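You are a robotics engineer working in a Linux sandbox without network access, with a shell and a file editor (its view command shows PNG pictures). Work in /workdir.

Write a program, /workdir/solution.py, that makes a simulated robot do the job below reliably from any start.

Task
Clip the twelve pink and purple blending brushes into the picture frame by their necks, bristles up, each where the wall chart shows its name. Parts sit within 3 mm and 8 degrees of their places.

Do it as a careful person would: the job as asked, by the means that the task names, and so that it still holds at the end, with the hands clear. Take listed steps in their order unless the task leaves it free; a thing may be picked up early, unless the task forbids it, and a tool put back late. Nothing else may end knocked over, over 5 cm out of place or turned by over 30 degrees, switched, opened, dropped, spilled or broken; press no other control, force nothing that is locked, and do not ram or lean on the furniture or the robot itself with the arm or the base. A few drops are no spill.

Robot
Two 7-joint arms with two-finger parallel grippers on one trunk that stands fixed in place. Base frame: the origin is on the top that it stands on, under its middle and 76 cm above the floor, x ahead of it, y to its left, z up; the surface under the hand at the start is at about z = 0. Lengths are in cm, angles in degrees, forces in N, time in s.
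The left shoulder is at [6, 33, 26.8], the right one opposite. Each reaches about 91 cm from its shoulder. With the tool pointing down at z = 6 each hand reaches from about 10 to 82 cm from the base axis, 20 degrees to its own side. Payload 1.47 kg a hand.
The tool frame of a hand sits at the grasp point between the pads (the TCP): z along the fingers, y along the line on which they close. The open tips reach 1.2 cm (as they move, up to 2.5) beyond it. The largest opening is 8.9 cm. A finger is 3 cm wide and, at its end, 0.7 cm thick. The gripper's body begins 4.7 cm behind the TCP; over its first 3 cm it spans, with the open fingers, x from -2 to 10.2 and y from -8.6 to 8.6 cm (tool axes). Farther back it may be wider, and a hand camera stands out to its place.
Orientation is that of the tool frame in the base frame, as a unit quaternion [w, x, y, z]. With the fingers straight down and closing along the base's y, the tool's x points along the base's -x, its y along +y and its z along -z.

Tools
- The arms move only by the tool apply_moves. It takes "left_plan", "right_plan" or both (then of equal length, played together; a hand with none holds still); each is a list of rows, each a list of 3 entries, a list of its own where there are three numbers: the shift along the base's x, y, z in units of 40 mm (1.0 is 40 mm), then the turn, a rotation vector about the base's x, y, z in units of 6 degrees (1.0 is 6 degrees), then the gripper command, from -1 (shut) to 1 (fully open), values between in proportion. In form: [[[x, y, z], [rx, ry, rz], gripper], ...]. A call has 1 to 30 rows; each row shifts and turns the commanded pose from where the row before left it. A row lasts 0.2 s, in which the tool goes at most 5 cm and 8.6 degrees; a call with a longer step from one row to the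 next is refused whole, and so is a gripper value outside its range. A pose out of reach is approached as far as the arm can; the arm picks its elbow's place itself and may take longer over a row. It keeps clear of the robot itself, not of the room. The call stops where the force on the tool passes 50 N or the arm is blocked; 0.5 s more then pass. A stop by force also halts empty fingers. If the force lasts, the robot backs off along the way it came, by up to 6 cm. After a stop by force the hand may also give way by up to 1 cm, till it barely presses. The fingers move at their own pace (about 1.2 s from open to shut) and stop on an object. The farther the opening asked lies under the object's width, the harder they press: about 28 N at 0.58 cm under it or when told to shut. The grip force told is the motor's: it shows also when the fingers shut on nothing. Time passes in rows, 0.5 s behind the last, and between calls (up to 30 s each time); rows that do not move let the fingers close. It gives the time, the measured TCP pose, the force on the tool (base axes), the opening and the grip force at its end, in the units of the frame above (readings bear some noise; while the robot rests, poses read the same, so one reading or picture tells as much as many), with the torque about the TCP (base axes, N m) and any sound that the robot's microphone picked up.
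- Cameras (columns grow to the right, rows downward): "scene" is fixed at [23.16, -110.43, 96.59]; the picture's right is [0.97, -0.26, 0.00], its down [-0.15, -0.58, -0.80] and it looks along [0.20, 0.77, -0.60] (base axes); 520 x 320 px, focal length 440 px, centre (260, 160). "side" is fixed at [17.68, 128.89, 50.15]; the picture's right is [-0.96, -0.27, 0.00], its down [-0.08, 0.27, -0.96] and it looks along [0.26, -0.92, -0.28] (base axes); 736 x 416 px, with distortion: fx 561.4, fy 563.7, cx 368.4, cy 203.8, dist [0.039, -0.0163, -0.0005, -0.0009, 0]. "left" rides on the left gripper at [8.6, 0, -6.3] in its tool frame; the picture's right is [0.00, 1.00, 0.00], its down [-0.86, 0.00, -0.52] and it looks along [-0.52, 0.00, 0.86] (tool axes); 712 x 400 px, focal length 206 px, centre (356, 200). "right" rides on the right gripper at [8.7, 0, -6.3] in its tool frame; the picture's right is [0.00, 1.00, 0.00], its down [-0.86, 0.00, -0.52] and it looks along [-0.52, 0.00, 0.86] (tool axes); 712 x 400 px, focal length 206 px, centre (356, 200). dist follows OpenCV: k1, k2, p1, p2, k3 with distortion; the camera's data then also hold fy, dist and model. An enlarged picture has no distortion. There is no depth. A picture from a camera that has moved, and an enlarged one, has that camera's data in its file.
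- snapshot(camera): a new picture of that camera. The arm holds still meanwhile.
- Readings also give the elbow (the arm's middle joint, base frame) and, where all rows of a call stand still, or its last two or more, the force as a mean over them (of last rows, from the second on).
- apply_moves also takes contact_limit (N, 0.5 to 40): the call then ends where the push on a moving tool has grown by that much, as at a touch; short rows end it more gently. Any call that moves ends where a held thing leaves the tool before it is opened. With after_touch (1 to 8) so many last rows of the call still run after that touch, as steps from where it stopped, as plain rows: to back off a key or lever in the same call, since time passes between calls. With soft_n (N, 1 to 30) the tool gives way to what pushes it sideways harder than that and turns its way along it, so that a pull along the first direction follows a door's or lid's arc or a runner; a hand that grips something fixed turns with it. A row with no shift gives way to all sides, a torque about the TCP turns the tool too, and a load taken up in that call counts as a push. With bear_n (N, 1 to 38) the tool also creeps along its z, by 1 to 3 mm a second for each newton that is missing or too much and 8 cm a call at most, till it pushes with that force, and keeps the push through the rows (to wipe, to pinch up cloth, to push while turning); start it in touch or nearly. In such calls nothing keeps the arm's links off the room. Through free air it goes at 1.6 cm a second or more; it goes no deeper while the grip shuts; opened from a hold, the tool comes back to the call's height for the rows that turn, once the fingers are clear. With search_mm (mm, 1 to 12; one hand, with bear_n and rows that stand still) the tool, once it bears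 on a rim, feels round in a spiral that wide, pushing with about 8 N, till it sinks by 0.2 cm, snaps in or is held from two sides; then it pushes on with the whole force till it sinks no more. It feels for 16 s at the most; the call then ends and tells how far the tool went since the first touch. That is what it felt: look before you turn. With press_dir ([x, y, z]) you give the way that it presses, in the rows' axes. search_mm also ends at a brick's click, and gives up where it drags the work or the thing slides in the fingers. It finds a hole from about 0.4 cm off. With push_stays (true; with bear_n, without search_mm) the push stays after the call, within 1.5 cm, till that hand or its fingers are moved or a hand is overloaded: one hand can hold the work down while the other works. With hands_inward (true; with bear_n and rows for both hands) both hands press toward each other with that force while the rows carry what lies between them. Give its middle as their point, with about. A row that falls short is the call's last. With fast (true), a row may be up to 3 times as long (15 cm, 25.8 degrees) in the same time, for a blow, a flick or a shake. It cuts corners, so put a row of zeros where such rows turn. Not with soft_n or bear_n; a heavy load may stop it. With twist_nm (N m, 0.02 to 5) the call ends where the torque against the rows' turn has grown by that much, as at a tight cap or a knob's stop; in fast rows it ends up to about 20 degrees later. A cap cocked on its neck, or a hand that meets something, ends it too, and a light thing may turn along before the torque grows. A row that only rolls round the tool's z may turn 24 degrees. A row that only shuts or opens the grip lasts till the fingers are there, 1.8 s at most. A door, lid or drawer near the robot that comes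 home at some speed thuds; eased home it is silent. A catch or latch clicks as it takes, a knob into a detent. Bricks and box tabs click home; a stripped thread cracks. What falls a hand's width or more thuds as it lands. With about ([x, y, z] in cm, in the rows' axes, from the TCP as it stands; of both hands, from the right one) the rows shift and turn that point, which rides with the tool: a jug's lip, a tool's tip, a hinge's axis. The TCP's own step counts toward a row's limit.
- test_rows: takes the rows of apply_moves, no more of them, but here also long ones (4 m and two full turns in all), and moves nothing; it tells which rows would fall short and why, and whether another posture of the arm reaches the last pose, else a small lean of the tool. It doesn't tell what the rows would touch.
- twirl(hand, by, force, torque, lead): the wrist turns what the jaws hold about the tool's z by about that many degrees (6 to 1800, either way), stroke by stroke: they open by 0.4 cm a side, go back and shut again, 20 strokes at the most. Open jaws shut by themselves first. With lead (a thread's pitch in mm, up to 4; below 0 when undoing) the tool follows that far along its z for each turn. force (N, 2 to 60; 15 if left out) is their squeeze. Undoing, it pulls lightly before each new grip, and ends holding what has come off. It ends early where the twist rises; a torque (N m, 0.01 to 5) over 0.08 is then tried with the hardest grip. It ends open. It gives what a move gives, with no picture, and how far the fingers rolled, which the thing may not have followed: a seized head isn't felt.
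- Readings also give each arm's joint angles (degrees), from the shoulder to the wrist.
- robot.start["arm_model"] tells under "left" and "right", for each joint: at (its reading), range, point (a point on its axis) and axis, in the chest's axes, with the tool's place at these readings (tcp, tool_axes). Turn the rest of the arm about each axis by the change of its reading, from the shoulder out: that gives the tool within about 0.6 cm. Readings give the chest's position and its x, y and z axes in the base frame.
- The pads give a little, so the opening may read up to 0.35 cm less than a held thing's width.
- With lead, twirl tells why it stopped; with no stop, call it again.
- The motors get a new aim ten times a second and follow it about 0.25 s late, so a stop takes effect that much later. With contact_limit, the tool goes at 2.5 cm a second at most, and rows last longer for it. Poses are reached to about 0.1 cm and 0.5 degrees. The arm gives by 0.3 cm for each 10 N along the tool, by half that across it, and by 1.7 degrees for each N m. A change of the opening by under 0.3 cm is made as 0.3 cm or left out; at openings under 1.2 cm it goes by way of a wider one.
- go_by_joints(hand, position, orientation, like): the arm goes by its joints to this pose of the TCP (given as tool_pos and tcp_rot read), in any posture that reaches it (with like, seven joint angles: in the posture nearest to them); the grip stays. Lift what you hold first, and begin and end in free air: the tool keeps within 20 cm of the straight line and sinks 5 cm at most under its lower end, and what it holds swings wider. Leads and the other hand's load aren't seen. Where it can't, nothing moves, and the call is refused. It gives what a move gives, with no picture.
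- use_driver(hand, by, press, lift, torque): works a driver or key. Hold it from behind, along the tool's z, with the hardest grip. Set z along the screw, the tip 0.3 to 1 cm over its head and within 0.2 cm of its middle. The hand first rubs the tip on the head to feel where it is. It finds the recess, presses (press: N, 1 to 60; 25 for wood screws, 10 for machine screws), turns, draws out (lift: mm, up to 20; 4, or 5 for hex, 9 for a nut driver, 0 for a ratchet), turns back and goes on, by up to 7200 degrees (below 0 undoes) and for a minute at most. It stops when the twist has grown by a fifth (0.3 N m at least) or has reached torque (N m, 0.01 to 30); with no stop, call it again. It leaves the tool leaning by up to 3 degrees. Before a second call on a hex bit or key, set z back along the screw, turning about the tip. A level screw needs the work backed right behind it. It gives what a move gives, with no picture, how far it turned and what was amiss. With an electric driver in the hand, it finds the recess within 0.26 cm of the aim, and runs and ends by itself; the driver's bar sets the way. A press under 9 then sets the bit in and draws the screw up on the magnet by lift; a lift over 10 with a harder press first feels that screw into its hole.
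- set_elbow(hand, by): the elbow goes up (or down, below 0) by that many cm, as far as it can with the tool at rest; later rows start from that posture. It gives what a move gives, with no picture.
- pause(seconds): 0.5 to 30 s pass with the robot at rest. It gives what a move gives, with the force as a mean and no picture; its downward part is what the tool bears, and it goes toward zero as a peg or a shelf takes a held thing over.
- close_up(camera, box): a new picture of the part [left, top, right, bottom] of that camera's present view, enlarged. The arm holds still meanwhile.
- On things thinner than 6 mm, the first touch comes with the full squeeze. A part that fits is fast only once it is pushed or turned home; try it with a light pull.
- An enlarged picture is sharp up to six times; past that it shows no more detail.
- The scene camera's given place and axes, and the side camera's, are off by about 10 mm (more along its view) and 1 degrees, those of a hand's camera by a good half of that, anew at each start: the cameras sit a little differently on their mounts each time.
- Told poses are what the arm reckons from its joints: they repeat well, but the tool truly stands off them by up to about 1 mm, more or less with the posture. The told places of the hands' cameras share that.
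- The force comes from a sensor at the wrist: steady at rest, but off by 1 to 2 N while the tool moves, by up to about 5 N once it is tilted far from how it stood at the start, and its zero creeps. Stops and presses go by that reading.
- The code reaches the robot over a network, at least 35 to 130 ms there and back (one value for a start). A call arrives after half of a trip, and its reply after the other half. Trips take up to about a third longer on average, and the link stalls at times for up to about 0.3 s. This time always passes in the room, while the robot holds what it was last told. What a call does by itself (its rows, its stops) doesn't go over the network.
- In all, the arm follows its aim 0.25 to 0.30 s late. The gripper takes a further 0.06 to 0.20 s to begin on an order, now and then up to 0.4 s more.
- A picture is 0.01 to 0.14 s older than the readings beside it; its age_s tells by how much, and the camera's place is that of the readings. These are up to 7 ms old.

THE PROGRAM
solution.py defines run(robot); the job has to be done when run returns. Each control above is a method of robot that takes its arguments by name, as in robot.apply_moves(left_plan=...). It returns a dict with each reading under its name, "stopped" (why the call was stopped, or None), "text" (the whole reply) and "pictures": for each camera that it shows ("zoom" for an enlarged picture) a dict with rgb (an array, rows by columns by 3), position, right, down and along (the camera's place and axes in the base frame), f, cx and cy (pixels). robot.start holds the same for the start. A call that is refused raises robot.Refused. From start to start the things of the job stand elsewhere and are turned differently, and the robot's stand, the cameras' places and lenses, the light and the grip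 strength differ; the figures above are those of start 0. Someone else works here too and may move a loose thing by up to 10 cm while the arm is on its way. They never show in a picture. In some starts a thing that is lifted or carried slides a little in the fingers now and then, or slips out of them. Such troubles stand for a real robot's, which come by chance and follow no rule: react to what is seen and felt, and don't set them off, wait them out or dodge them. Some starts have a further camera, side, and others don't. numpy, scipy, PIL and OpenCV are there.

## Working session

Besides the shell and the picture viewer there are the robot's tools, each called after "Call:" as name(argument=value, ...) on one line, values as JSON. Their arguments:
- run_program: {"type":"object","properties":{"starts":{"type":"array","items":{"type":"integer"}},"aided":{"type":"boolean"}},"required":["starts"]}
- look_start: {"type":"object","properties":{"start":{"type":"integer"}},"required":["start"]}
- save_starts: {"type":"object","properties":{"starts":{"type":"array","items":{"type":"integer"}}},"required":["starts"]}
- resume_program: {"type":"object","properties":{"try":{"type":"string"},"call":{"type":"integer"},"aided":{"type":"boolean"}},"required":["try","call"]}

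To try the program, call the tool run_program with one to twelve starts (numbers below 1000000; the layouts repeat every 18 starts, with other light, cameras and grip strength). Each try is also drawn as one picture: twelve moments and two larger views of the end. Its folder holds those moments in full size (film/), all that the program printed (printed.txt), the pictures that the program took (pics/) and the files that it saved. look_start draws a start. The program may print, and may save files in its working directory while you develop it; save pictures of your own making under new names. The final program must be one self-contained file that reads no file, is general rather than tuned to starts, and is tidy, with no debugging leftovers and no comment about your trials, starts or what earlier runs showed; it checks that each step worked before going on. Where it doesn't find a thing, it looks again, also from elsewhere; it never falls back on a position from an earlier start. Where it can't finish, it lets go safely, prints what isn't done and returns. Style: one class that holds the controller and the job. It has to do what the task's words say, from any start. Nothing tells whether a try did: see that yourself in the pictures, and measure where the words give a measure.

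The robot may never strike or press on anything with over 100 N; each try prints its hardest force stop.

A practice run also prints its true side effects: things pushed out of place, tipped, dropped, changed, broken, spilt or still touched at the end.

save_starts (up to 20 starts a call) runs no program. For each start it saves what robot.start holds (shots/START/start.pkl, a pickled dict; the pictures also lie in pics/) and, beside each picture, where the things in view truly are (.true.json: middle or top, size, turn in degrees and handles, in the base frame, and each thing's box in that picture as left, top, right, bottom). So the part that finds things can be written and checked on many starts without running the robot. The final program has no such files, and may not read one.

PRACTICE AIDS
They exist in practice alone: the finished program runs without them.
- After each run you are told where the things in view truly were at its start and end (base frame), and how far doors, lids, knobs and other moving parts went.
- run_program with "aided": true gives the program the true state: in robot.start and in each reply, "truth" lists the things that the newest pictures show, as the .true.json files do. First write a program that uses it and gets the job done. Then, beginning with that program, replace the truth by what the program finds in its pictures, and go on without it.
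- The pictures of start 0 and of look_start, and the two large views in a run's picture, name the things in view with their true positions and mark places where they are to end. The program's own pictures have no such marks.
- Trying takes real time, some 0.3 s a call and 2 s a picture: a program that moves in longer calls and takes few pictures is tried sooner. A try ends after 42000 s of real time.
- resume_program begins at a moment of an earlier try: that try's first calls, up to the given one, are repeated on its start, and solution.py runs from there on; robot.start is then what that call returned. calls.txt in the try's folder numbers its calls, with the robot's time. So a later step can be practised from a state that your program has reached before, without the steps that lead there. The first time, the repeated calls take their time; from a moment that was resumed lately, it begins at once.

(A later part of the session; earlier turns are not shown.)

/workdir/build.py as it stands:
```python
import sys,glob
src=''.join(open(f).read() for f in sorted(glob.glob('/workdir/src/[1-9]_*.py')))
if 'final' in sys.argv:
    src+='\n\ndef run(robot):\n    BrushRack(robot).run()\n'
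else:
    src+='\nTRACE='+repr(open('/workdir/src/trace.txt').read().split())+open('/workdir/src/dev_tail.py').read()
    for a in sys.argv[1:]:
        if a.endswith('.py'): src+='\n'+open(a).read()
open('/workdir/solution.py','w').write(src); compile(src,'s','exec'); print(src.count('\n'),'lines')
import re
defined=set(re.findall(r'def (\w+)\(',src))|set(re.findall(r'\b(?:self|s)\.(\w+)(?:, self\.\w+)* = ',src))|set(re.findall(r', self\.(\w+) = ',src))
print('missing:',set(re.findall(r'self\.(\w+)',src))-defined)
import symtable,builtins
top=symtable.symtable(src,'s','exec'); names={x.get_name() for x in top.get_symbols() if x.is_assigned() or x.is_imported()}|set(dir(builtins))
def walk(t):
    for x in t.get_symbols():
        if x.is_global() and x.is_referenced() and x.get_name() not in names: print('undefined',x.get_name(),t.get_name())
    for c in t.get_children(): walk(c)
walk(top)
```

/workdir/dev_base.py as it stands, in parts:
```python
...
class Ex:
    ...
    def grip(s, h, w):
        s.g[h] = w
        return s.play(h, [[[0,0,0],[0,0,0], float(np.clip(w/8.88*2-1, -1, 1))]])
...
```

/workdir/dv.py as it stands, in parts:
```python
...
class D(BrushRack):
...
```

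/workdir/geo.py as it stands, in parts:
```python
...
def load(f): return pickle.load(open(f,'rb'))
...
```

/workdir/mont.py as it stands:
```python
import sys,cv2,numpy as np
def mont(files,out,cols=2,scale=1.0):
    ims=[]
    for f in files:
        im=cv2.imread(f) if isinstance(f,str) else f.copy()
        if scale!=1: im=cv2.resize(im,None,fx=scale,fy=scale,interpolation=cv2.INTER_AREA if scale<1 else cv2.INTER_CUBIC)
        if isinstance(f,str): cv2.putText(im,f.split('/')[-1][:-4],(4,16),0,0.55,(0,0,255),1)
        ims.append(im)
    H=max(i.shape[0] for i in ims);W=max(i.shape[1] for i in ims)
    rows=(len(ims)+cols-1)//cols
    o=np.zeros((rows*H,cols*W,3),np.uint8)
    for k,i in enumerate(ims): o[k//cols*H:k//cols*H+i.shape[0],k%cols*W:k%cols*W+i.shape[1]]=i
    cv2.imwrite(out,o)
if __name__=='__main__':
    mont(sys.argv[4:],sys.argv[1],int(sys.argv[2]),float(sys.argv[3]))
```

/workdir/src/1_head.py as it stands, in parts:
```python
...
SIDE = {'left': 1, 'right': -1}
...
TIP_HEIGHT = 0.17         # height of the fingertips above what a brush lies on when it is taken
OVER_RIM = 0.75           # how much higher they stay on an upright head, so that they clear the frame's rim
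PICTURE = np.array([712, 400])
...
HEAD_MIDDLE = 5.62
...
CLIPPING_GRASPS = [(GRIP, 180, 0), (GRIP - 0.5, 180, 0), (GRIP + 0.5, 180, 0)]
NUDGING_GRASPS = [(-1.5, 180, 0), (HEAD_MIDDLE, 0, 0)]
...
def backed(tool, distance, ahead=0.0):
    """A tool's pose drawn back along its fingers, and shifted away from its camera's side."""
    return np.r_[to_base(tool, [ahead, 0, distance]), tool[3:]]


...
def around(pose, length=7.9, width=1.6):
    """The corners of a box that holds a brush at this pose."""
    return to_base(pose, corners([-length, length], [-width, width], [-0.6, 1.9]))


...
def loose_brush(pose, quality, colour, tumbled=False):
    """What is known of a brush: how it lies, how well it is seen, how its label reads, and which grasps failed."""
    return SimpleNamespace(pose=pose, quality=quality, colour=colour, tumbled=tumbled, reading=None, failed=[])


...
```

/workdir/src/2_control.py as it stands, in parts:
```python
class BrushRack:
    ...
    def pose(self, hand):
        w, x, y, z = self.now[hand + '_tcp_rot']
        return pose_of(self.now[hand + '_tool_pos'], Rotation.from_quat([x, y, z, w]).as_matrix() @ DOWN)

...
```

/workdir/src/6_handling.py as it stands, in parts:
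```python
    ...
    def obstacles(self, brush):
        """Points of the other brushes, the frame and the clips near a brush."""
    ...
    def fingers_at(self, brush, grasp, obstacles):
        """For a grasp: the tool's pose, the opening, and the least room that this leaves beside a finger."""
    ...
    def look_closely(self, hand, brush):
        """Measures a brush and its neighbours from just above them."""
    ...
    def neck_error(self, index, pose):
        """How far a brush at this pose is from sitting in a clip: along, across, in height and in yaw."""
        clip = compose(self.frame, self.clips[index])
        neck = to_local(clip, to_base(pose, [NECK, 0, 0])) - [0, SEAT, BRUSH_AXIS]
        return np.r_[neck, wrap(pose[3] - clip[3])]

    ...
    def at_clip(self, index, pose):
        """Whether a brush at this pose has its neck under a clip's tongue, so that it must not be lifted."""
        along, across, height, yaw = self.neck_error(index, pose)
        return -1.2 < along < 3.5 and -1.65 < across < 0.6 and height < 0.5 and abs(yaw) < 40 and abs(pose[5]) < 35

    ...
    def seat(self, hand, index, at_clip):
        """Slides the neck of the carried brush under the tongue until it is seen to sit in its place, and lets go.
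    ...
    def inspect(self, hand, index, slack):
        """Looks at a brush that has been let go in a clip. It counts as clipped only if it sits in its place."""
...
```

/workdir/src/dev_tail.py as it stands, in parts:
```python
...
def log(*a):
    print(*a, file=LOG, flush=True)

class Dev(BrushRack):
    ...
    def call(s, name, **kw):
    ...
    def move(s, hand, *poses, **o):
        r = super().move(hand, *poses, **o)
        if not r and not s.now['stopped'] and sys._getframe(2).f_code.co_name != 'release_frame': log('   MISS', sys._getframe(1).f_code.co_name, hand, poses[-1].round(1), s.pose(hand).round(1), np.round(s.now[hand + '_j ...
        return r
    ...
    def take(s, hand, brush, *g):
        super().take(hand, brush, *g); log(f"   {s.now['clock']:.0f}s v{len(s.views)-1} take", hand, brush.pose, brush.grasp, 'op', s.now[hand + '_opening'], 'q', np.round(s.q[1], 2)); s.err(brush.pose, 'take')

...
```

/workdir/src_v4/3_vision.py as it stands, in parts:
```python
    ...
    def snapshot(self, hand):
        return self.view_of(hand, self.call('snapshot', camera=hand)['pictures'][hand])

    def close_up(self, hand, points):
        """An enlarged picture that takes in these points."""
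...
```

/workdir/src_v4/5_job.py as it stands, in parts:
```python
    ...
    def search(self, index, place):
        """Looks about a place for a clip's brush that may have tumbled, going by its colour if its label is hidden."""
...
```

```bash
cd /workdir; grep -v "SOUND" runs/025_start137/log.txt | sed 's/  */ /g; s/\[ /[/g; s/ \]/]/g; s/ held \[[^]]*\]//' | cut -c1-190 | sed -n 32,125p
```

```text
 let go right [32.56 -7.2 1.56 0.74 -0.08 0.25] [29. 0. 19. 155. 1. 25. 46.]
 sight [-0. -0.06 -0. -0.52] frame+ [-0.08 0.] op 2.52 F [0.3, 0.0, -0.1] Fh [-5.0, 1.2, 20.1] q [0.47 0.83]
 true [32.5 -7.1 2.1 1. 0.] seen-true [-0.06 -0.15 -0. -0.19]
203s [266] v52 FILL 10 True frame [39.97 -1.09 0.9 -0.16 0. 0.]
 234s v55 take right [27.67 -29.45 0.58 -1.38 -0. -0.] (-3.0, 180, 0) op 1.93 q 0.52
 true take [27.8 -29.3 1.2 -2. 0.] seen-true [-0.13 -0.15 0. 0.62]
 ELBOW 236.8 right [66. -96. -67. 175. -68. 98. 62.] [35. -59. -36. 180. -36. 59. 37.]
 sight [-0.03 -2.15 3.16 -0.18] frame+ [0.1 -0.42] op 1.93 F [0.4, -0.3, 0.0] Fh [-4.7, 1.2, 20.0] q [0.55 0.44]
 true [47.5 -13.3 5.2 -1. 12.] seen-true [0.03 -0.12 0.09 0.19]
 tip -1.5 F [-0.2, -0.7, 0.4] tool [44.74 -11.16 3.93 179.89 0.23 0.23] q [60. 17. -29. 134. 15. 32. 19.]
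 sight [-0.09 -1.76 0.24 0.76] frame+ [0.04 0.06] op 1.93 F [-0.1, 0.3, -0.1] Fh [-4.6, 1.6, 20.0] q [0.49 0.42]
 true [47.5 -12.8 2.5 1. 11.] seen-true [0.01 -0.22 -0.12 -0.87]
 push -0.11 F [-0.1, 0.3, -0.1]
 let go right [47.67 -11.31 1.66 -0.35 -0.37 -0.37] [58. 17. -28. 133. 15. 34. 19.]
 256s v58 TROUBLE the clip is not where it was
 266s v61 examine [47.67 -11.31] 14 [([47.5, -12.1, 1.7, -0.7, -1.3, 66.6], 0.68)]
 288s v64 examine [47.54 -12.15] 3 [([47.5, -12.2, 1.7, -0.6, -1.2, 66.1], 0.6)]
 true exam [47.6 -12.5 2.1 -1. 73.] seen-true [-0.08 -0.23 -0.11 0.35]
288s [397] v64 search(5, [47.67 -11.31]) -> B[47.53 -12.16 1.74 -0.65 -1.23 66.13]
 hold right (1.0, 0, 0) op 0.68
 307s v65 take right [47.57 -12.3 1.74 -0.46 -1.23 90.] (1.0, 0, 0) op 0.68 q 0.06
 true take [47.6 -12.8 2.2 0. 80.] seen-true [-0.03 -0.12 -0.46 -0.46]
 hold left (-3.5, 0, 0) op 1.85
334s [443] v65 pass_over(right) -> None
 let go left [44.01 -25.03 1.03 0.11 0.27 0.11] [42. 59. 29. 67. -28. 61. -108.]
 383s v70 take right [44.03 -25.3 0.58 0.46 -0. -0.] (-3.5, 180, 0) op 1.88 q 0.61
 true take [44. -25.1 1.2 1. 0.] seen-true [0.03 -0.2 -0. -0.54]
 sight [-0.11 -2.03 3.18 0.36] frame+ [0.1 -0.46] op 1.88 F [0.1, 0.2, -0.3] Fh [-4.4, 0.9, 19.8] q [0.56 0.42]
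 true [47.5 -13.2 5.3 0. 12.] seen-true [-0.03 -0.15 0.06 -0.34]
 tip -0.02 F [-0.2, 0.5, -0.1] tool [44.15 -11.34 4.23 178.97 0.11 -0.23] q [65. 16. -34. 135. 17. 32. 18.]
 395s v71 TROUBLE something is in the way before the clip
 let go right [46.02 -24.98 0.59 0.18 -0.35 0.1] [61. 10. -46. 149. 18. 25. -0.]
 409s v74 examine [46.02 -24.98] 14 [([46.0, -25.0, 0.3, 0.6, -0.2, 2.2], 0.63)]
 ELBOW 431.8 right [36. -43. -36. 175. -43. 33. 28.] [23. -39. -18. 176. -22. 28. 14.]
 434s v77 examine [45.98 -25.01] 3 [([45.9, -25.0, 0.4, 0.4, 0.4, 0.9], 0.62)]
 true exam [46. -24.8 1.2 1. 0.] seen-true [-0.07 -0.25 -0.21 -0.61]
440s [639] v80 search(5, [46.02 -24.98]) -> B[46.03 -24.98 0.58 0.51 -0. 0.]
 448s v81 take right [45.97 -24.96 0.58 0.34 -0. -0.] (-3.5, 180, 0) op 1.85 q 0.61
 true take [46. -24.8 1.2 1. 0.] seen-true [-0.03 -0.16 0. -0.66]
 sight [0.07 -2.51 3.14 0.18] frame+ [0. 0.] op 1.85 F [-0.1, 0.1, -0.4] Fh [-4.4, 1.0, 19.6] q [0.57 0.45]
 true [47.7 -13.7 5.3 0. 12.] seen-true [-0.04 -0.11 0.05 -0.52]
 tip -0.01 F [0.1, -0.2, -0.1] tool [43.93 -11.33 4.17 179.54 -0. -0.23] q [36. 13. -6. 136. 3. 31. 28.]
 sight [-0.06 -1.8 0.33 0.18] frame+ [0. 0.04] op 1.85 F [0.6, 0.5, 1.4] Fh [-4.3, 1.0, 19.3] q [0.55 0.5]
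 true [47.5 -12.9 2.5 0. 12.] seen-true [0.02 -0.16 0.01 -0.52]
 push -0.11 F [0.6, 0.5, 1.4]
 STOP 464.4 apply_moves stopped in row 11 (right hand): the force on the tool changed by as much as was asked; the commanded pose now lies on the row's line, as far along as the tool got
 sight [0.04 -1.33 0.27 -2.87] frame+ [-0.02 -0.02] op 1.85 F [0.0, 0.8, 1.3] Fh [-4.4, 1.1, 19.6] q [0.5 0.56]
 true [47.6 -12.4 2.4 -3. 1.] seen-true [0.01 -0.18 0.01 -0.57]
 sight [-0.03 -1.8 0.32 0.77] frame+ [0.02 0.] op 1.85 F [-0.4, 0.4, 0.2] Fh [-4.3, 1.1, 19.6] q [0.6 0.53]
 true [47.6 -12.9 2.5 0. 12.] seen-true [-0.05 -0.22 -0.01 0.07]
 push -0.03 F [-0.4, 0.4, 0.2]
 sight [-0.04 -0.09 -0.04 -1.05] frame+ [-0.02 0.] op 1.88 F [0.1, -0.1, -0.1] Fh [-4.5, 1.3, 19.7] q [0.42 0.57]
 true [47.6 -11.3 2.2 -1. 0.] seen-true [-0.07 -0.14 -0.11 -0.76]
 let go right [47.53 -11.44 1.47 -1.76 0.57 -0.] [34. 14. -4. 135. 3. 31. 27.]
 sight [0.08 -0.1 0. -0.72] frame+ [-0.06 0.02] op 2.52 F [0.2, -0.1, -0.1] Fh [-4.6, 1.3, 19.8] q [0.53 0.61]
 true [47.6 -11.3 2.1 -1. 0.] seen-true [-0.01 -0.15 0. -0.43]
474s [719] v87 FILL 5 True frame [39.89 -1.5 0.9 -0.2 0. 0.]
 UNCLIP
 481s v88 take right [47.57 -11.38 1.48 -1.72 0. 0.] (-3.5, 180, 0) op 1.85 q 0.67
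 true take [47.6 -11.3 2.1 -1. 0.] seen-true [-0.03 -0.08 0. -0.72]
 STOP 486.9 apply_moves stopped in row 2 (left hand): the force on the tool passed its limit at 114 N (the readings are from after the stop); the commanded pose is now the measured one
 let go right [46. -24.97 0.54 0.23 -0.12 0.11] [28. 6. -15. 150. 5. 23. 8.]
 525s v92 take right [46.09 -24.76 0.58 1.72 0. -0.] (-3.5, 180, 0) op 1.88 q 0.64
 true take [46.1 -24.7 1.2 1. 0.] seen-true [-0.01 -0.06 -0. 0.72]
 sight [-0.05 -2.15 3.11 -0.46] frame+ [0. -0.44] op 1.88 F [-0.3, -0.1, 0.0] Fh [-3.5, 0.9, 19.9] q [0.6 0.47]
 true [47.3 -13.9 5.3 -2. 10.] seen-true [-0. -0.19 0. -0.02]
 tip -0.3 F [-0.6, -0.3, 0.0] tool [43.86 -11.88 4.23 178.74 0.23 0.34] q [29. 12. 0. 136. -1. 31. 31.]
 sight [-0.06 -1.75 0.29 0.55] frame+ [0.04 0.] op 1.88 F [-0.5, 0.1, 0.1] Fh [-3.3, 1.0, 19.4] q [0.6 0.53]
 true [47.3 -13.6 2.5 -1. 7.] seen-true [0.04 -0.15 -0.01 -0.01]
 push -0.11 F [-0.5, 0.1, 0.1]
 sight [-0.01 -0.04 0.04 -0.78] frame+ [0. 0.06] op 1.88 F [-0.3, 0.0, -0.1] Fh [-3.4, 1.0, 19.7] q [0.37 0.51]
 true [47.4 -11.9 2.2 -2. 1.] seen-true [0.02 -0.1 -0.06 -0.34]
 let go right [47.41 -12. 1.52 -2.34 0.1 0.01] [28. 14. 1. 136. -1. 30. 31.]
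 sight [0.01 -0.08 0. -0.22] frame+ [-0.1 0.] op 2.55 F [-0.3, -0.1, 0.2] Fh [-3.2, 1.1, 19.5] q [0.54 0.69]
 true [47.4 -11.9 2.1 -2. 1.] seen-true [-0.07 -0.17 0. 0.22]
545s [858] v96 FILL 5 True frame [39.86 -2. 0.9 -1.06 0. 0.]
 UNCLIP
 552s v97 take right [47.31 -12.19 1.48 -2.06 0. 0.] (-3.5, 180, 0) op 1.93 q 0.11
 true take [47.4 -12. 2.1 -1. 0.] seen-true [-0.09 -0.19 -0. -1.06]
 let go right [47.21 -14.07 1.67 -1.63 0.95 -14.14] [34. 16. -2. 130. -15. 43. 45.]
 LEFT AT MOUTH
 575s v100 TROUBLE the fingers did not get the brush
 590s v103 examine [47.32 -13.69] 14 []
 613s v106 examine [47.19 -13.54] 3 [([47.2, -13.6, 1.3, 4.7, 0.1, -0.5], 0.56)]
 true exam [47.3 -13.4 2.1 5. 0.] seen-true [-0.08 -0.16 -0.22 -0.28]
623s [1002] v107 search(5, [47.32 -13.69]) -> B[47.25 -13.51 1.48 4.81 0. -0.]
 651s v109 TROUBLE the fingers did not get the brush
 662s v112 examine [47.25 -13.55] 14 []
 688s v115 examine [47.22 -13.5] 3 [([47.2, -13.5, 1.3, 4.7, 0.7, -2.2], 0.6)]
 true exam [47.3 -13.4 2.1 5. 0.] seen-true [-0.08 -0.1 -0.21 -0.34]
697s [1112] v116 search(5, [47.25 -13.55]) -> B[47.21 -13.48 1.48 4.81 0. 0.]
 725s v118 TROUBLE the fingers did not get the brush
 736s v121 examine [47.27 -13.52] 14 []
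 758s v124 examine [47.22 -13.47] 3 [([47.2, -13.5, 1.3, 4.7, 0.9, -3.2], 0.57)]
```

```bash
cd /workdir; cat > t26.py <<'EOF'
import glob,re,numpy as np
rows=[]
num=lambda s:[float(x) for x in s.replace(',',' ').split()]
for f in sorted(glob.glob('runs/0[12]*/log.txt')):
    if int(f[5:8])<17 or int(f[5:8])==24: continue
    L=[l for l in open(f).read().split('\n') if 'ELBOW' not in l and 'SOUND' not in l and ' push ' not in l]
    for i,l in enumerate(L):
        m=re.search(r' take (\w+) \[([^\]]*)\] \((\S+), 180, 0\) op (\S+)',l)
        if not m or i+7>len(L): continue
        if not('true take' in L[i+1] and 'sight' in L[i+2] and ' tip ' in L[i+4] and 'sight' in L[i+5]): continue
        tt=num(re.search(r'true take \[([^\]]*)\]',L[i+1]).group(1)); st=num(re.search(r'seen-true \[([^\]]*)\]',L[i+1]).group(1))
        held=num(re.search(r'held \[([^\]]*)\]',L[i+2]).group(1)); op2=float(re.search(r'op (\S+)',L[i+2]).group(1))
        th=num(re.search(r'true\s+\[([^\]]*)\]',L[i+3]).group(1)); sh=num(re.search(r'seen-true \[([^\]]*)\]',L[i+3]).group(1))
        tip=float(re.search(r' tip (\S+)',L[i+4]).group(1)); h=num(re.search(r'sight \[([^\]]*)\]',L[i+5]).group(1))[2]
        nx=[k for k in L[i+6:i+10] if 'sight' in k]; e=num(re.search(r'sight \[([^\]]*)\]',nx[0]).group(1))[1] if nx else -9
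        rows.append((f[5:-8],m.group(1),num(m.group(2))[:2],float(m.group(3)),float(m.group(4)),op2,held[2],st[1],th[4],sh[2],tip,h,e))
A=np.array([r[3:] for r in rows]); print(len(A))
np.set_printoptions(suppress=True,precision=2,linewidth=200)
print('grasp op op2 heldz dy tilt dz tip h err')
for op in sorted(set(np.round(A[:,1]/0.04)*0.04)):
    B=A[np.abs(A[:,1]-op)<0.02]; C=B[B[:,8]<0.13]
    if len(B): print(round(op,2),len(B),'tip',B[:,7].mean().round(2),B[:,7].std().round(2),'tilt',C[:,5].mean().round(1) if len(C) else None,'lag',(B[:,9]<-0.25).mean().round(2))
for r in rows:
    if r[4]>1.9 or r[10]<-1.2 or (r[11]<0.13 and r[8]>3): print(r)
EOF
python t26.py
```

```text
167
grasp op op2 heldz dy tilt dz tip h err
1.84 76 tip 0.03 0.42 tilt 0.6 lag 0.13
1.88 62 tip -0.19 0.61 tilt 0.3 lag 0.15
1.92 22 tip -0.76 1.29 tilt 0.9 lag 0.36
('019_start20', 'left', [37.57, 35.4], -3.5, 1.93, 1.93, -2.1, 0.0, 0.0, 0.03, -0.68, 0.03, -0.51)
('019_start20', 'left', [37.86, 31.72], -3.0, 1.93, 1.88, -2.06, -0.08, 5.0, -0.06, 0.66, 0.07, -0.53)
('019_start20', 'right', [33.87, -21.06], -3.5, 1.93, 1.88, -2.15, 0.04, 0.0, 0.03, 0.27, 0.09, -0.05)
('019_start54', 'left', [37.78, 31.71], -3.0, 1.92, 1.92, -2.17, -0.19, 0.0, 0.01, -3.29, 0.08, 0.05)
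('019_start54', 'left', [36.52, 27.41], -3.5, 1.84, 1.84, -2.1, -0.09, 5.0, -0.06, -0.69, 0.06, -0.52)
('019_start55', 'right', [32.71, -17.51], -3.5, 1.91, 1.91, -2.07, -0.11, 0.0, 0.06, 0.18, 0.06, -0.03)
('019_start56', 'right', [32.8, -24.44], -3.5, 1.92, 1.92, -2.2, -0.14, 14.0, -0.06, -0.14, 0.26, -0.08)
('019_start57', 'left', [37.45, 40.49], -3.5, 1.91, 1.89, -2.11, 0.09, 0.0, 0.04, -0.38, 0.1, -0.45)
('019_start57', 'left', [36.64, 32.48], -3.5, 1.91, 1.89, -2.13, 0.08, 0.0, 0.02, -0.25, 0.01, -0.02)
('019_start58', 'left', [21.55, 36.83], -4.0, 1.84, 1.84, -2.04, 0.03, 0.0, -0.01, -1.21, 0.11, -0.09)
('019_start58', 'right', [33.81, -21.09], -3.5, 1.92, 1.92, -2.1, -0.09, 0.0, 0.05, -0.34, 0.08, -0.05)
('019_start59', 'left', [11.89, 7.91], -3.5, 1.92, 1.84, -2.1, 0.01, 6.0, -0.04, -0.77, 0.06, -0.74)
('019_start65', 'left', [32.29, 30.36], -3.5, 1.92, 1.92, -2.09, -0.04, 0.0, 0.07, 0.26, 0.06, -0.05)
('019_start65', 'left', [34.1, 28.91], -3.5, 1.92, 1.92, -2.16, -0.09, 0.0, 0.1, -0.17, 0.08, 0.05)
('021_start101', 'right', [27.59, -32.47], -3.0, 1.89, 1.89, -2.12, -0.07, 0.0, -0.04, -1.39, 0.02, -0.06)
('021_start90', 'left', [49.27, 11.47], -3.5, 1.89, 1.89, -2.11, 0.17, 0.0, -0.09, -2.25, 0.05, -0.01)
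('021_start90', 'left', [45.45, 26.82], -3.0, 1.92, 1.92, -2.09, 0.02, 0.0, -0.03, -3.73, 0.05, 0.0)
('021_start90', 'right', [49.98, -21.92], -3.5, 1.92, 1.92, -2.18, -0.02, 0.0, 0.06, -1.2, -0.0, -0.0)
('021_start93', 'left', [37.7, 36.95], -3.0, 1.92, 1.88, -2.19, -0.05, 5.0, 0.02, 0.94, 0.06, -0.45)
('021_start93', 'left', [24.99, 47.85], -3.5, 1.84, 1.8, -2.04, 0.25, 9.0, -0.06, -0.08, 0.12, -1.0)
('021_start93', 'left', [36.49, 32.72], -3.5, 1.88, 1.88, -2.19, 0.02, 1.0, 0.03, -1.55, 0.03, 0.12)
('021_start95', 'left', [42.44, 16.4], -3.5, 1.93, 1.89, -2.09, 0.0, 0.0, -0.09, 0.09, 0.07, 0.02)
('021_start95', 'right', [33.74, -31.09], -3.5, 1.93, 1.89, -2.13, 0.01, 0.0, -0.01, 0.09, 0.06, -0.03)
('023_start127', 'right', [31.55, -28.06], -3.5, 1.92, 1.88, -2.16, 0.04, 0.0, 0.02, -0.95, 0.04, -0.18)
('023_start127', 'right', [32.29, -23.11], -3.5, 1.88, 1.88, -2.09, -0.01, 10.0, 0.02, -0.59, 0.11, -0.0)
('023_start134', 'right', [34.23, -20.99], -3.5, 1.91, 1.91, -2.18, 0.01, 0.0, 0.06, -3.63, 0.06, -1.05)
('023_start134', 'right', [39.0, -39.27], -3.5, 1.84, 1.84, -2.11, -0.07, 5.0, 0.04, 0.61, 0.07, -0.48)
('023_start137', 'right', [27.69, -29.61], -3.0, 1.93, 1.93, -2.15, -0.21, 12.0, 0.12, -1.99, 0.32, -1.58)
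('023_start137', 'right', [37.88, -25.95], -3.5, 1.88, 1.88, -2.17, -0.15, 0.0, 0.05, -1.38, 0.14, -0.33)
('023_start137', 'right', [27.18, -37.67], -3.0, 1.93, 1.93, -2.09, -0.07, 10.0, 0.01, -0.26, 0.2, -0.05)
('025_start131', 'right', [50.24, -30.9], -3.5, 1.83, 1.83, -2.18, 0.0, 8.0, 0.0, -0.36, 0.11, -0.02)
('025_start137', 'right', [27.67, -29.45], -3.0, 1.93, 1.93, -2.23, -0.15, 12.0, 0.09, -1.5, 0.24, -9)
```

```bash
cd /workdir; grep -v "SOUND\| true " runs/025_start131/log.txt | sed 's/  */ /g; s/\[ /[/g; s/ \]/]/g; s/ frame+ \[[^]]*\]//; s/ Fh \[[^]]*\]//' | cut -c1-170 | sed -n 22,75p; awk '$2>551 && $2<576' runs/025_start137/calls.txt | tr '\n' ';'
```

```text
 push 0.0 F [0.5, -2.1, 0.4]
 sight [-0.04 0.09 0.08 -0.34] held [-3.55 0.05 -2.03 -179.64 0.44 0.02] op 1.83 F [0.2, -0.3, 0.4] q [0.39 0.53]
 let go right [37.61 -12.08 1.55 1.16 -0.13 -0.22] [22. 1. 15. 154. -2. 24. 38.]
 sight [-0.07 0.03 0. -0.64] held [-3.55 0.05 -2.03 -179.64 0.44 0.02] op 2.51 F [0.2, -0.3, 0.6] q [0.53 0.75]
210s [257] v53 FILL 10 True frame [44.96 -6.06 0.9 -0. 0. 0.]
 241s v56 take right [32.81 -34.32 0.58 -1.6 -0. 0.] (-3.5, 180, 0) op 1.89 q 0.6
 sight [-0.12 -2.57 3.34 0.68] held [-3.47 0.01 -2.15 -179.83 0.3 0.22] op 1.89 F [0.4, -0.5, 0.6] q [0.67 0.28]
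 tip 0.48 F [0.2, -0.6, 0.2] tool [49.18 -16.16 4.35 179.54 0.34 0.23] q [8. 17. 13. 130. -8. 33. 27.]
 sight [0.01 -1.84 0.35 0.12] held [-3.47 0.07 -2.2 -179.8 0.77 0.22] op 1.89 F [0.1, -0.4, 0.6] q [0.7 0.4]
 push -0.11 F [0.1, -0.4, 0.6]
 STOP 257.1 apply_moves stopped in row 10 (right hand): the force on the tool changed by as much as was asked; the commanded pose now lies on the row's line, as far along
 sight [0.04 -1.25 0.26 -1.94] held [-3.47 0.13 -2.2 179. 0.77 0.21] op 1.89 F [-0.7, 0.5, 3.4] q [0.42 0.51]
 sight [-0.1 -1.1 0.19 1.42] held [-3.47 0.04 -2.18 179.98 0.52 0.21] op 1.89 F [0.1, -1.2, 1.3] q [0.54 0.43]
 push 0.15 F [0.1, -1.2, 1.3]
 sight [0.01 0. 0.07 -0.6] held [-3.47 0.11 -2.18 179.41 0.51 0.21] op 1.89 F [0.3, -0.4, 0.4] q [0.39 0.58]
 let go right [52.8 -16.42 1.55 -1.16 0.06 0.33] [7. 18. 14. 130. -8. 32. 28.]
 sight [0.04 -0.04 0. -0.66] held [-3.47 0.11 -2.18 179.41 0.51 0.21] op 2.64 F [0.4, -0.4, 0.9] q [0.56 0.75]
266s [351] v62 FILL 5 True frame [45.21 -6.23 0.9 -0.06 0. 0.]
 UNCLIP
 272s v63 take right [52.77 -16.36 1.48 -1.15 0. 0.] (-3.5, 180, 0) op 1.89 q 0.75
 MISS _job right [49.4 -17.8 3.9 179.6 -0.9 17.9] [49.2 -17.1 3.8 -178.6 -0.9 16.9] [19. 22. 7. 122. -25. 47. 43.] clock: 275.2 left_tool_pos: [55.77, 8.14, 4.2] left_tcp
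 STOP 279.5 apply_moves stopped in row 4 (left hand): the force on the tool passed its limit at 50 N (the readings are from after the stop); the commanded pose is now the
 let go right [54.14 -35.99 0.54 -89.84 -0.21 -0.12] [7. 22. -6. 126. 4. 32. 88.]
 324s v67 take right [54.23 -36.12 0.58 -89.03 0. 0.] (-3.5, 180, 0) op 1.83 q 0.67
 sight [-0.05 -2.64 3.26 0.17] held [-3.54 0.07 -2.08 179.75 0.07 0.] op 1.83 F [0.2, -0.2, 0.2] q [0.68 0.25]
 tip 0.39 F [0.4, -0.3, 0.4] tool [48.93 -17.49 4.28 178.05 0. 0.11] q [3. 16. 17. 131. -9. 33. 28.]
 sight [-0. -1.72 0.39 0.62] held [-3.54 0.03 -2.09 -179.93 0.38 0.] op 1.83 F [0.7, -0.2, 0.7] q [0.69 0.29]
 push -0.1 F [0.7, -0.2, 0.7]
 sight [0.02 -0.15 0.1 -0.89] held [-3.54 0.15 -2.09 179.09 0.39 -0.] op 1.89 F [0.5, -1.2, 0.2] q [0.44 0.54]
 push 0.0 F [0.5, -1.2, 0.2]
 sight [-0.05 0.01 0.07 -0.16] held [-3.54 0.14 -2.09 178.79 0.39 -0.01] op 1.89 F [-0.3, -0.3, 1.8] q [0.45 0.62]
 let go right [52.43 -17.62 1.54 -2.24 -0.08 -0.11] [2. 17. 17. 132. -10. 32. 28.]
 sight [-0.06 0.01 0. 0.06] held [-3.54 0.14 -2.09 178.79 0.39 -0.01] op 2.6 F [0.1, -0.4, 0.5] q [0.55 0.73]
347s [497] v72 FILL 5 True frame [45.22 -7.22 0.9 -1.58 0. 0.]
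 UNCLIP
 355s v73 take right [52.38 -17.6 1.48 -1.95 -0. 0.] (-3.5, 180, 0) op 1.83 q 0.73
 MISS _job right [48.9 -18.9 3.9 178. -1.2 17.9] [48.8 -18.2 3.9 179.4 -1.1 17.] [14. 21. 11. 124. -26. 47. 45.] clock: 357.1 left_tool_pos: [56.19, 6.63, 4.22] left_tcp_
 let go right [52.4 -19.62 1.86 -1.65 1.13 -17.96] [14. 21. 11. 123. -26. 48. 45.]
 MISS let_go right [45.6 -17.1 9.3 178.1 -1.2 17.6] [45.6 -17.8 9.3 176.7 -1.2 18.7] [15. 11. 13. 127. -22. 56. 46.] clock: 362.2 left_tool_pos: [56.18, 6.66, 4.1] left_t
 LEFT AT MOUTH
 378s v76 TROUBLE the fingers did not get the brush
 392s v79 examine [52.63 -19.39] 14 []
 414s v82 examine [52.84 -15.15] 3 [([52.9, -15.1, 1.5, -2.3, -0.1, -1.1], 0.48)]
420s [623] v84 search(5, [52.63 -19.39]) -> B[52.53 -19.38 1.48 3.13 -0. -0.]
 448s v86 TROUBLE the fingers did not get the brush
 460s v89 examine [52.5 -19.43] 14 []
 478s v92 examine [52.51 -19.39] 3 [([52.6, -19.4, 1.5, 3.2, 1.0, -8.1], 0.5)]
485s [713] v93 search(5, [52.5 -19.43]) -> B[52.52 -19.37 1.48 3.11 0. -0.]
 514s v95 TROUBLE the fingers did not get the brush
 526s v98 examine [52.46 -19.43] 14 [([52.9, -15.2, 1.4, -1.8, 2.2, 16.4], 0.54)]
 545s v101 examine [52.57 -19.4] 3 [([52.5, -19.4, 1.5, 3.3, 1.1, -6.3], 0.5)]
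552s [804] v102 search(5, [52.46 -19.43]) -> B[52.53 -19.38 1.48 3.23 0. 0.]
 582s v104 TROUBLE the fingers did not get the brush
 594s v107 examine [52.48 -19.39] 14 [([52.6, -19.4, 1.5, 3.8, 2.6, -1.3], 0.53)]
402 552.0 s apply_moves;403 554.7 s apply_moves;404 556.0 s apply_moves;405 557.9 s apply_moves;406 559.6 s apply_moves;407 559.8 s test_rows;408 562.2 s apply_moves;409 562.3 s snapshot;410 563.3 s close_up;411 563.5 s test_rows;412 563.6 s test_rows;413 568.8 s apply_moves;414 568.9 s close_up;415 570.2 s apply_moves;416 572.5 s apply_moves;417 573.4 s apply_moves;418 574.2 s apply_moves;419 575.2 s apply_moves;
```

```bash
cd /workdir; grep -h " push " runs/025*/log.txt | awk '{printf "%s ",$2}'; echo; cat >> t26.py <<'EOF'
for lo,hi in ((-2.3,-2.16),(-2.16,-2.12),(-2.12,-2.08),(-2.08,-1.9)):
    B=A[(A[:,3]>lo)&(A[:,3]<=hi)]; print(lo,hi,len(B),'tip',B[:,7].mean().round(2),B[:,7].std().round(2),'weak',(B[:,7]<-1.15).mean().round(2),'op',B[:,1].mean().round(3),'lag',(B[:,9]<-0.25).mean().round(2))
for g in (-4,-3.5,-3):
    B=A[A[:,0]==g]; print(g,len(B),'tip',B[:,7].mean().round(2),B[:,7].std().round(2),'weak',(B[:,7]<-1.15).mean().round(2),'op',B[:,1].mean().round(3),'lag',(B[:,9]<-0.25).mean().round(2))
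EOF
python t26.py | tail -7; cat > t27.py <<'EOF'
from dv import *
for run in ('025_start137','025_start131'):
    s=D(run)
    for k,v in enumerate(s.V):
        if 'look_closely' in v['tag'] and v['clock']>(560 if '137' in run else 365) and v['clock']<900: print(run,k,round(v['clock']),v['tool'],v['opening'],v['frame'][:2])
s=D('025_start137'); s.clipped={4,10}
b=loose_brush(np.array([47.25,-13.51,1.48,4.81,0,0]),1,0); s.frame=s.V[108]['frame']; print(s.neck_error(5,b.pose),s.at_clip(5,b.pose))
ob=s.obstacles(b)
for g in CLIPPING_GRASPS+NUDGING_GRASPS+[(1.0,180,0),(HEAD_MIDDLE,180,0)]: print(g,s.fingers_at(b,g,ob))
EOF
python t27.py
```

```text
-0.05 -0.02 0.0 -0.11 0.15 -0.1 0.0 -0.07 -0.05 0.01 0.01 -0.03 -0.11 -0.11 -0.03 -0.11 
-2.3 -2.16 23 tip -0.83 1.02 weak 0.26 op 1.89 lag 0.26
-2.16 -2.12 35 tip -0.18 0.47 weak 0.06 op 1.871 lag 0.14
-2.12 -2.08 56 tip -0.06 0.76 weak 0.04 op 1.864 lag 0.14
-2.08 -1.9 53 tip 0.09 0.44 weak 0.02 op 1.859 lag 0.15
-4 1 tip -1.21 0.0 weak 1.0 op 1.84 lag 0.0
-3.5 151 tip -0.08 0.6 weak 0.03 op 1.864 lag 0.15
-3 15 tip -0.7 1.35 weak 0.33 op 1.903 lag 0.27
025_start137 100 569 [ 56.4  -12.87   9.8    4.47  -0.11  -0.12] 3.2 [39.86 -2.  ]
025_start137 109 645 [  40.16  -14.06    9.02 -174.96    0.23   -0.1 ] 2.48 [39.9  -2.29]
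025_start137 118 718 [  42.17  -13.67    9.05 -175.19    0.12   -0.11] 2.35 [39.91 -2.27]
025_start137 127 791 [  40.75  -13.97    9.06 -175.19    0.11    0.12] 2.4 [39.88 -2.28]
025_start137 136 864 [  39.75  -13.69    9.15 -175.41   -0.01    0.23] 2.45 [39.9  -2.29]
025_start131 76 372 [ 61.63 -18.62   9.89   3.21  -0.11  -0.  ] 3.01 [45.22 -7.22]
025_start131 86 442 [  45.47  -19.67    9.12 -176.91    0.11    0.  ] 2.45 [45.21 -8.32]
025_start131 95 508 [  47.54  -19.39    9.11 -176.79    0.12   -0.11] 2.45 [45.15 -8.29]
025_start131 104 575 [  46.05  -19.63    9.04 -176.79   -0.12    0.11] 2.39 [45.18 -8.3 ]
025_start131 113 643 [  44.9   -19.68    9.05 -176.56    0.23   -0.11] 2.39 [45.17 -8.31]
025_start131 122 721 [ 61.56 -19.21   9.91   2.86  -0.12   0.23] 3.01 [45.21 -8.31]
025_start131 131 803 [  47.46  -19.62    9.1  -177.02   -0.11   -0.23] 2.39 [45.15 -8.28]
025_start131 137 839 [  29.15  -52.39    8.16 -131.33   -0.1    -0.05] 2.76 [45.2 -8.3]
025_start131 142 866 [ 30.26 -17.23   9.08 176.56  -0.34   0.12] 2.79 [45.22 -8.24]
025_start131 145 891 [  43.04  -31.09    8.1  -177.82   -0.23    0.22] 2.79 [45.22 -8.24]
[-0.05 -1.16  0.    6.37] True
(-3.5, 180, 0) (array([  43.76,  -13.8 ,    3.57, -175.19,    0.  ,    0.  ]), np.float64(2.059097964251457), np.float64(-0.8314250601047998))
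(-4.0, 180, 0) (array([  43.26,  -13.85,    3.57, -175.19,    0.  ,    0.  ]), np.float64(2.059097964251457), np.float64(-0.831008756046519))
(-3.0, 180, 0) (array([  44.26,  -13.76,    3.57, -175.19,    0.  ,    0.  ]), np.float64(2.059097964251457), np.float64(-0.8320685336901825))
(-1.5, 180, 0) (array([  45.76,  -13.64,    3.57, -175.19,    0.  ,    0.  ]), np.float64(2.0049158872133956), np.float64(-0.8200225917618651))
(5.62, 0, 0) (array([ 52.85, -13.04,   4.32,   4.81,   0.  ,   0.  ]), np.float64(2.518930041152262), np.float64(-1.2869895054941336))
(1.0, 180, 0) (array([  48.25,  -13.43,    3.57, -175.19,    0.  ,    0.  ]), np.float64(1.2466744605993236), np.float64(-0.633034141246237))
(5.62, 180, 0) (array([  52.85,  -13.04,    4.32, -175.19,    0.  ,    0.  ]), np.float64(2.518930041152262), np.float64(-1.2869895054941336))
```

```bash
cd /workdir; cat > mkresume.py <<'EOF'
# mkresume.py RUN view_k body.py -> tmp/res.py : dev addition that restores the state and runs body(s)
import sys,pickle,base64,glob,numpy as np
run,k,body=sys.argv[1],int(sys.argv[2]),sys.argv[3]
P=pickle.load(open(f'runs/{run}/dev.pkl','rb')); start=int(run.split('start')[1])
f=glob.glob(f'shots/{start}/start.pkl') or glob.glob('shots/*/start.pkl'); am=pickle.load(open(f[0],'rb'))['arm_model']
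S=dict(mount=P['mount'],names=P['names'],frame=P['views'][k]['frame'],clips=P['clips'],free=P['free'].astype(np.float16),am=am)
import zlib
open('tmp/res.py','w').write('''
import base64, zlib
_S = pickle.loads(zlib.decompress(base64.b64decode(%r)))
def _resume(s):
    s.mount, s.names, s.frame, s.clips, s.free = _S['mount'], _S['names'], _S['frame'], _S['clips'], _S['free'].astype(np.float32)
    s.robot.start.setdefault('arm_model', _S['am']); s.legible = 0.64; s.last_seen = [None] * 12
    for h in SIDE: s.grip[h] = s.now[h + '_opening'] if s.now[h + '_grasp_force'] < 5 else 0.0
    body(s)
Dev.do_job = _resume
''' % base64.b64encode(zlib.compress(pickle.dumps(S)))+open(body).read())
EOF
cat > tmp/b1.py <<'EOF'
def body(s):
    s.holder = ('left', 0); h = 'right'; s.grip['left'] = 0.0
    log('start', s.pose(h), s.now[h + '_opening'], s.now[h + '_force'], s.now['left_force'])
    b = loose_brush(np.array([47.25, -13.55, 1.48, 4.5, 0, 0]), 1, 0); s.clipped = {4, 10}; s.brushes = [b]
    s.look_closely(h, b); tool, op, room = s.fingers_at(b, (HEAD_MIDDLE, 0, 0), s.obstacles(b)); log(b.pose, tool, op, room)
    s.move(h, backed(tool, 4.5))
    for d in (3, 2.4, 2.0, 1.6, 1.3, 1.0, 0.7, 0.4, 0.2, 0):
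        r = s.move(h, backed(tool, d), stride=0.2, contact_limit=3)
        log(d, r, s.pose(h), s.now[h + '_force'], s.now[h + '_wrist_torque'], s.now['left_force'])
        if not r: break
    s.snapshot(h); s.call('snapshot', camera='scene')
    s.close_up(h, around(b.pose, width=4))
EOF
python mkresume.py 025_start137 100 tmp/b1.py; python build.py tmp/res.py; python dv.py 025_start137 2 0.8 100 109
```

```text
1678 lines
missing: set()
undefined __class__ g
```

View /workdir/tmp/m.png

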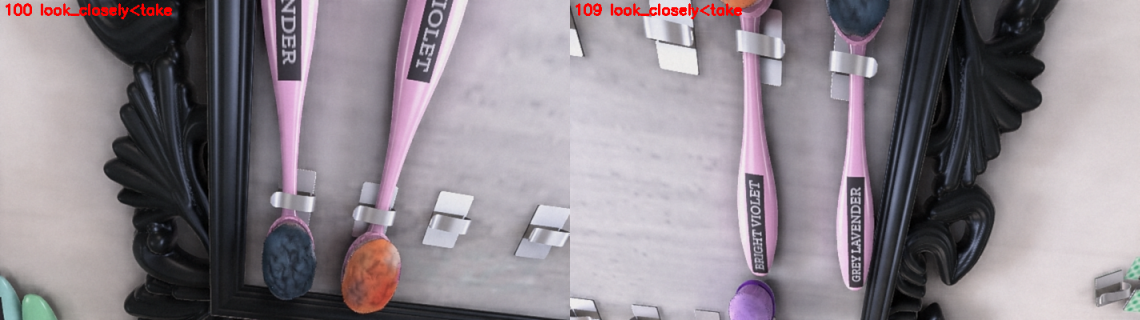

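Call:
resume_program(try="025_start137", call=414, aided=true)

```text
start 137: the program ran to its end; ended at 594 s after 19 calls; force stops 1, the hardest at 114 N; side effects: none; picture: runs/026_start137/film.png
truly, at the start (base frame, cm): blending brush middle [32.4, 30.5, 1.2], turned -1.0 degrees; blending brush middle [32.8, 26.9, 1.2], turned 8.0 degrees; blending brush middle [31.6, 22.6, 1.2], turned -11.0 degrees; blending brush middle [27.5, -22.9, 1.2], turned 9.0 degrees; blending brush middle [28.7, -26.0, 1.2], turned -5.0 degrees; blending brush middle [27.8, -29.4, 1.2], turned -1.0 degrees; blending brush middle [17.8, 30.8, 1.2], turned -89.0 degrees; blending brush middle [15.1, -35.4, 1.2], turned -94.0 degrees; blending brush middle [27.6, -32.3, 1.2], turned 1.0 degrees; blending brush middle [27.9, -35.3, 1.2], turned 5.0 degrees; blending brush middle [29.3, -42.7, 1.2], turned 20.0 degrees; blending brush middle [27.2, -37.9, 1.2], turned 4.0 degrees; sixth upper clip tongue middle [50.7, -11.3, 1.6], turned to -0.0 degrees (shut 0.0, open 28.0); sixth lower clip tongue middle [35.4, -10.7, 1.6], turned to -0.0 degrees (shut 0.0, open 28.0); fifth upper clip tongue middle [50.9, -7.6, 1.6], turned to -0.0 degrees (shut 0.0, open 28.0); fifth lower clip tongue middle [35.7, -7.1, 1.6], turned to -0.0 degrees (shut 0.0, open 28.0)
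truly, at the end (base frame, cm): blending brush middle [32.4, 30.5, 1.2], turned -1.0 degrees; blending brush middle [32.8, 26.9, 1.2], turned 8.0 degrees; blending brush middle [31.6, 22.6, 1.2], turned -11.0 degrees; blending brush middle [27.5, -22.9, 1.2], turned 9.0 degrees; blending brush middle [47.7, -8.9, 2.1], turned -2.0 degrees; blending brush middle [47.3, -13.4, 2.1], turned 5.0 degrees; blending brush middle [17.8, 30.8, 1.2], turned -89.0 degrees; blending brush middle [15.1, -35.4, 1.2], turned -94.0 degrees; blending brush middle [27.6, -32.3, 1.2], turned 1.0 degrees; blending brush middle [27.9, -35.3, 1.2], turned 5.0 degrees; blending brush middle [32.5, -8.1, 2.1], turned -1.0 degrees; blending brush middle [27.2, -37.9, 1.2], turned 4.0 degrees; label strip middle [30.8, -53.6, 0.1], its own corners [[31.3, -50.3, 0.3], [29.4, -56.6, 0.3], [30.3, -56.9, 0.3], [32.1, -50.6, 0.3]], 100% lying open; blank card middle [25.0, 46.5, 0.0], turned -86.0 degrees; label strip middle [26.2, -50.6, 0.1], its own corners [[24.1, -47.5, 0.1], [27.5, -54.1, 0.1], [28.3, -53.7, 0.1], [24.9, -47.1, 0.1]], 100% lying open; blending brush middle [32.1, 34.2, 1.2], turned -1.0 degrees
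truly, parts that move: sixth upper clip tongue turns from 0 (shut) to 28 (open) degrees: -0 at the start, -0 to 15.5 on the way, 4.6 at the end; sixth lower clip tongue turns from 0 (shut) to 28 (open) degrees: -0 at the start, -0 to -0 on the way, -0 at the end; fifth upper clip tongue turns from 0 (shut) to 28 (open) degrees: -0 at the start, -0 to -0 on the way, -0 at the end; fifth lower clip tongue turns from 0 (shut) to 28 (open) degrees: -0 at the start, -0 to -0 on the way, -0 at the end; loose clip tongue turns from 0 (shut) to 28 (open) degrees: -0 at the start, -0 to -0 on the way, -0 at the end; loose clip tongue turns from 0 (shut) to 28 (open) degrees: -0 at the start, -0 to -0 on the way, -0 at the end; loose clip tongue turns from 0 (shut) to 28 (open) degrees: -0 at the start, -0 to -0 on the way, -0 at the end; fourth upper clip tongue turns from 0 (shut) to 28 (open) degrees: -0 at the start, -0 to -0 on the way, -0 at the end
Not done: clips [1, 2, 3, 4, 6, 7, 8, 9, 10, 12].
real 37 clock 593.7 views 3 calls 17
```

```bash
cd /workdir; head -16 runs/026_start137/log.txt | sed 's/  */ /g' | cut -c1-200; python dv.py 026_start137 2 0.9 1-2
```

```text
start [ 56.38 -12.89 9.74 4.47 0. -0.11] 3.2 [-0.7, 0.4, 0.0] [-1.5, -5.4, 18.4]
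[ 47.32 -13.69 1.48 4.57 0. 0. ] [ 52.92 -13.22 4.32 4.57 0. 0. ] 3.222158252050302 0.4132282108980375
3 True [ 52.95 -13.25 7.33 4.36 -0.11 -0.12] [-0.3, 0.4, -0.1] [-0.06, -0.05, 0.0] [-1.6, -5.4, 18.5]
2.4 True [ 52.96 -13.25 6.67 4.93 0.21 0.35] [-0.6, 0.1, -0.1] [-0.02, -0.1, -0.01] [-1.5, -5.4, 18.4]
2.0 True [ 52.89 -13.22 6.37 4.36 -0.11 -0.23] [-0.2, 0.2, 0.1] [-0.04, -0.04, -0.01] [-1.4, -5.5, 18.2]
1.6 True [ 52.9 -13.22 5.95 4.36 -0.11 -0.12] [-0.1, 0.3, 0.0] [-0.06, -0.01, -0.01] [-1.4, -5.4, 18.3]
1.3 True [ 52.92 -13.21 5.56 4.93 0.21 0.35] [-0.3, 0.3, -0.2] [-0.06, -0.05, -0.01] [-1.4, -5.4, 18.4]
1.0 True [ 52.9 -13.24 5.36 4.36 -0.11 -0.12] [-0.6, -0.1, -0.4] [0.0, -0.09, -0.01] [-1.4, -5.3, 18.5]
0.7 True [ 52.93 -13.23 5.03 4.93 -0.11 -0.12] [0.0, 0.3, -0.2] [-0.05, 0.0, -0.01] [-1.4, -5.5, 18.4]
0.4 True [ 52.97 -13.26 4.75 4.36 0.1 0.35] [-0.7, 0.0, 0.6] [0.0, -0.09, 0.0] [-1.5, -5.5, 18.3]
0.2 False [ 52.98 -13.21 4.74 4.24 -0.24 0.34] [-0.4, 0.2, 0.1] [-0.04, -0.07, -0.01] [-1.4, -5.5, 18.3]
mount {'left': array([ 0.05, -0.61, 0.39, -0.61, -0.26, 0.18]), 'right': array([ 0.31, -0.13, -0.41, -0.06, 0.12, -0.59])} frame [39.86 -2. 0.9 -1.06 0. 0. ]
clips [ 50.89 8.08 1.44 50.8 3.7 -0.06 50.8 -0.64 -1.06 50.7 -5.26 -2.56 50.68 -8.6 -1.56 50.45 -12.26 -1.56 35.36 7.04 -1.56 35.42 3.16 -3.06 35.3 -0.7 -0.06 35.37 -4.58 -1.56 35.36
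 -8.16 0.44 35.02 -11.81 -2.06]
loose [ 47.32 -13.69 1.48 4.57 0. 0. ] 1 None
```

View /workdir/tmp/m.png

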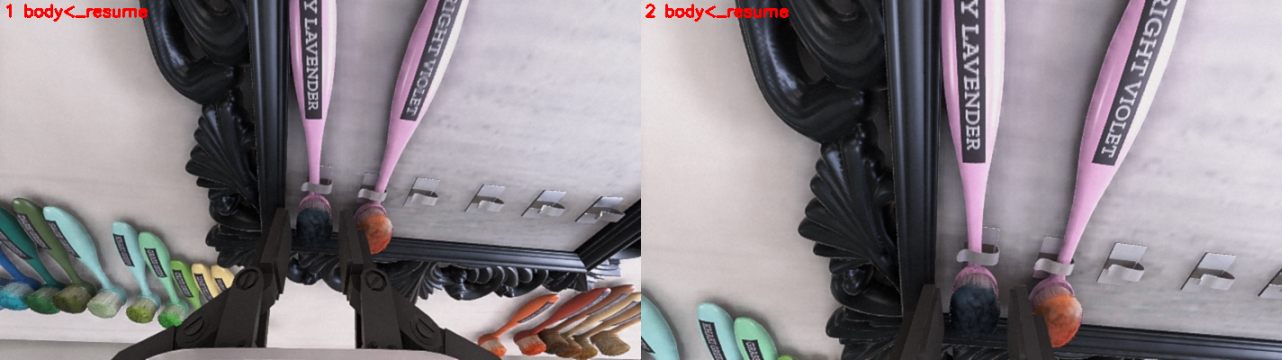

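```bash
cd /workdir; sed -i 's/^OVER_RIM = 0.75 /OVER_RIM = 1.15 /' src/1_head.py; cat > tmp/b1.py <<'EOF'
def body(s):
    s.holder = ('left', 0); h = 'right'; s.grip['left'] = 0.0
    b = loose_brush(np.array([47.25, -13.55, 1.48, 4.5, 0, 0]), 1, 0); s.clipped = {4, 10}; s.brushes = [b]; s.last_seen[5] = b
    s.take(h, b, (HEAD_MIDDLE, 0, 0)); log(b.held, s.now[h + '_force'], s.now[h + '_grasp_force'])
    s.seat(h, 5, True); s.inspect(h, 5, 0.26)
EOF
python mkresume.py 025_start137 100 tmp/b1.py; python build.py tmp/res.py
```

```text
1671 lines
missing: set()
undefined __class__ g
```

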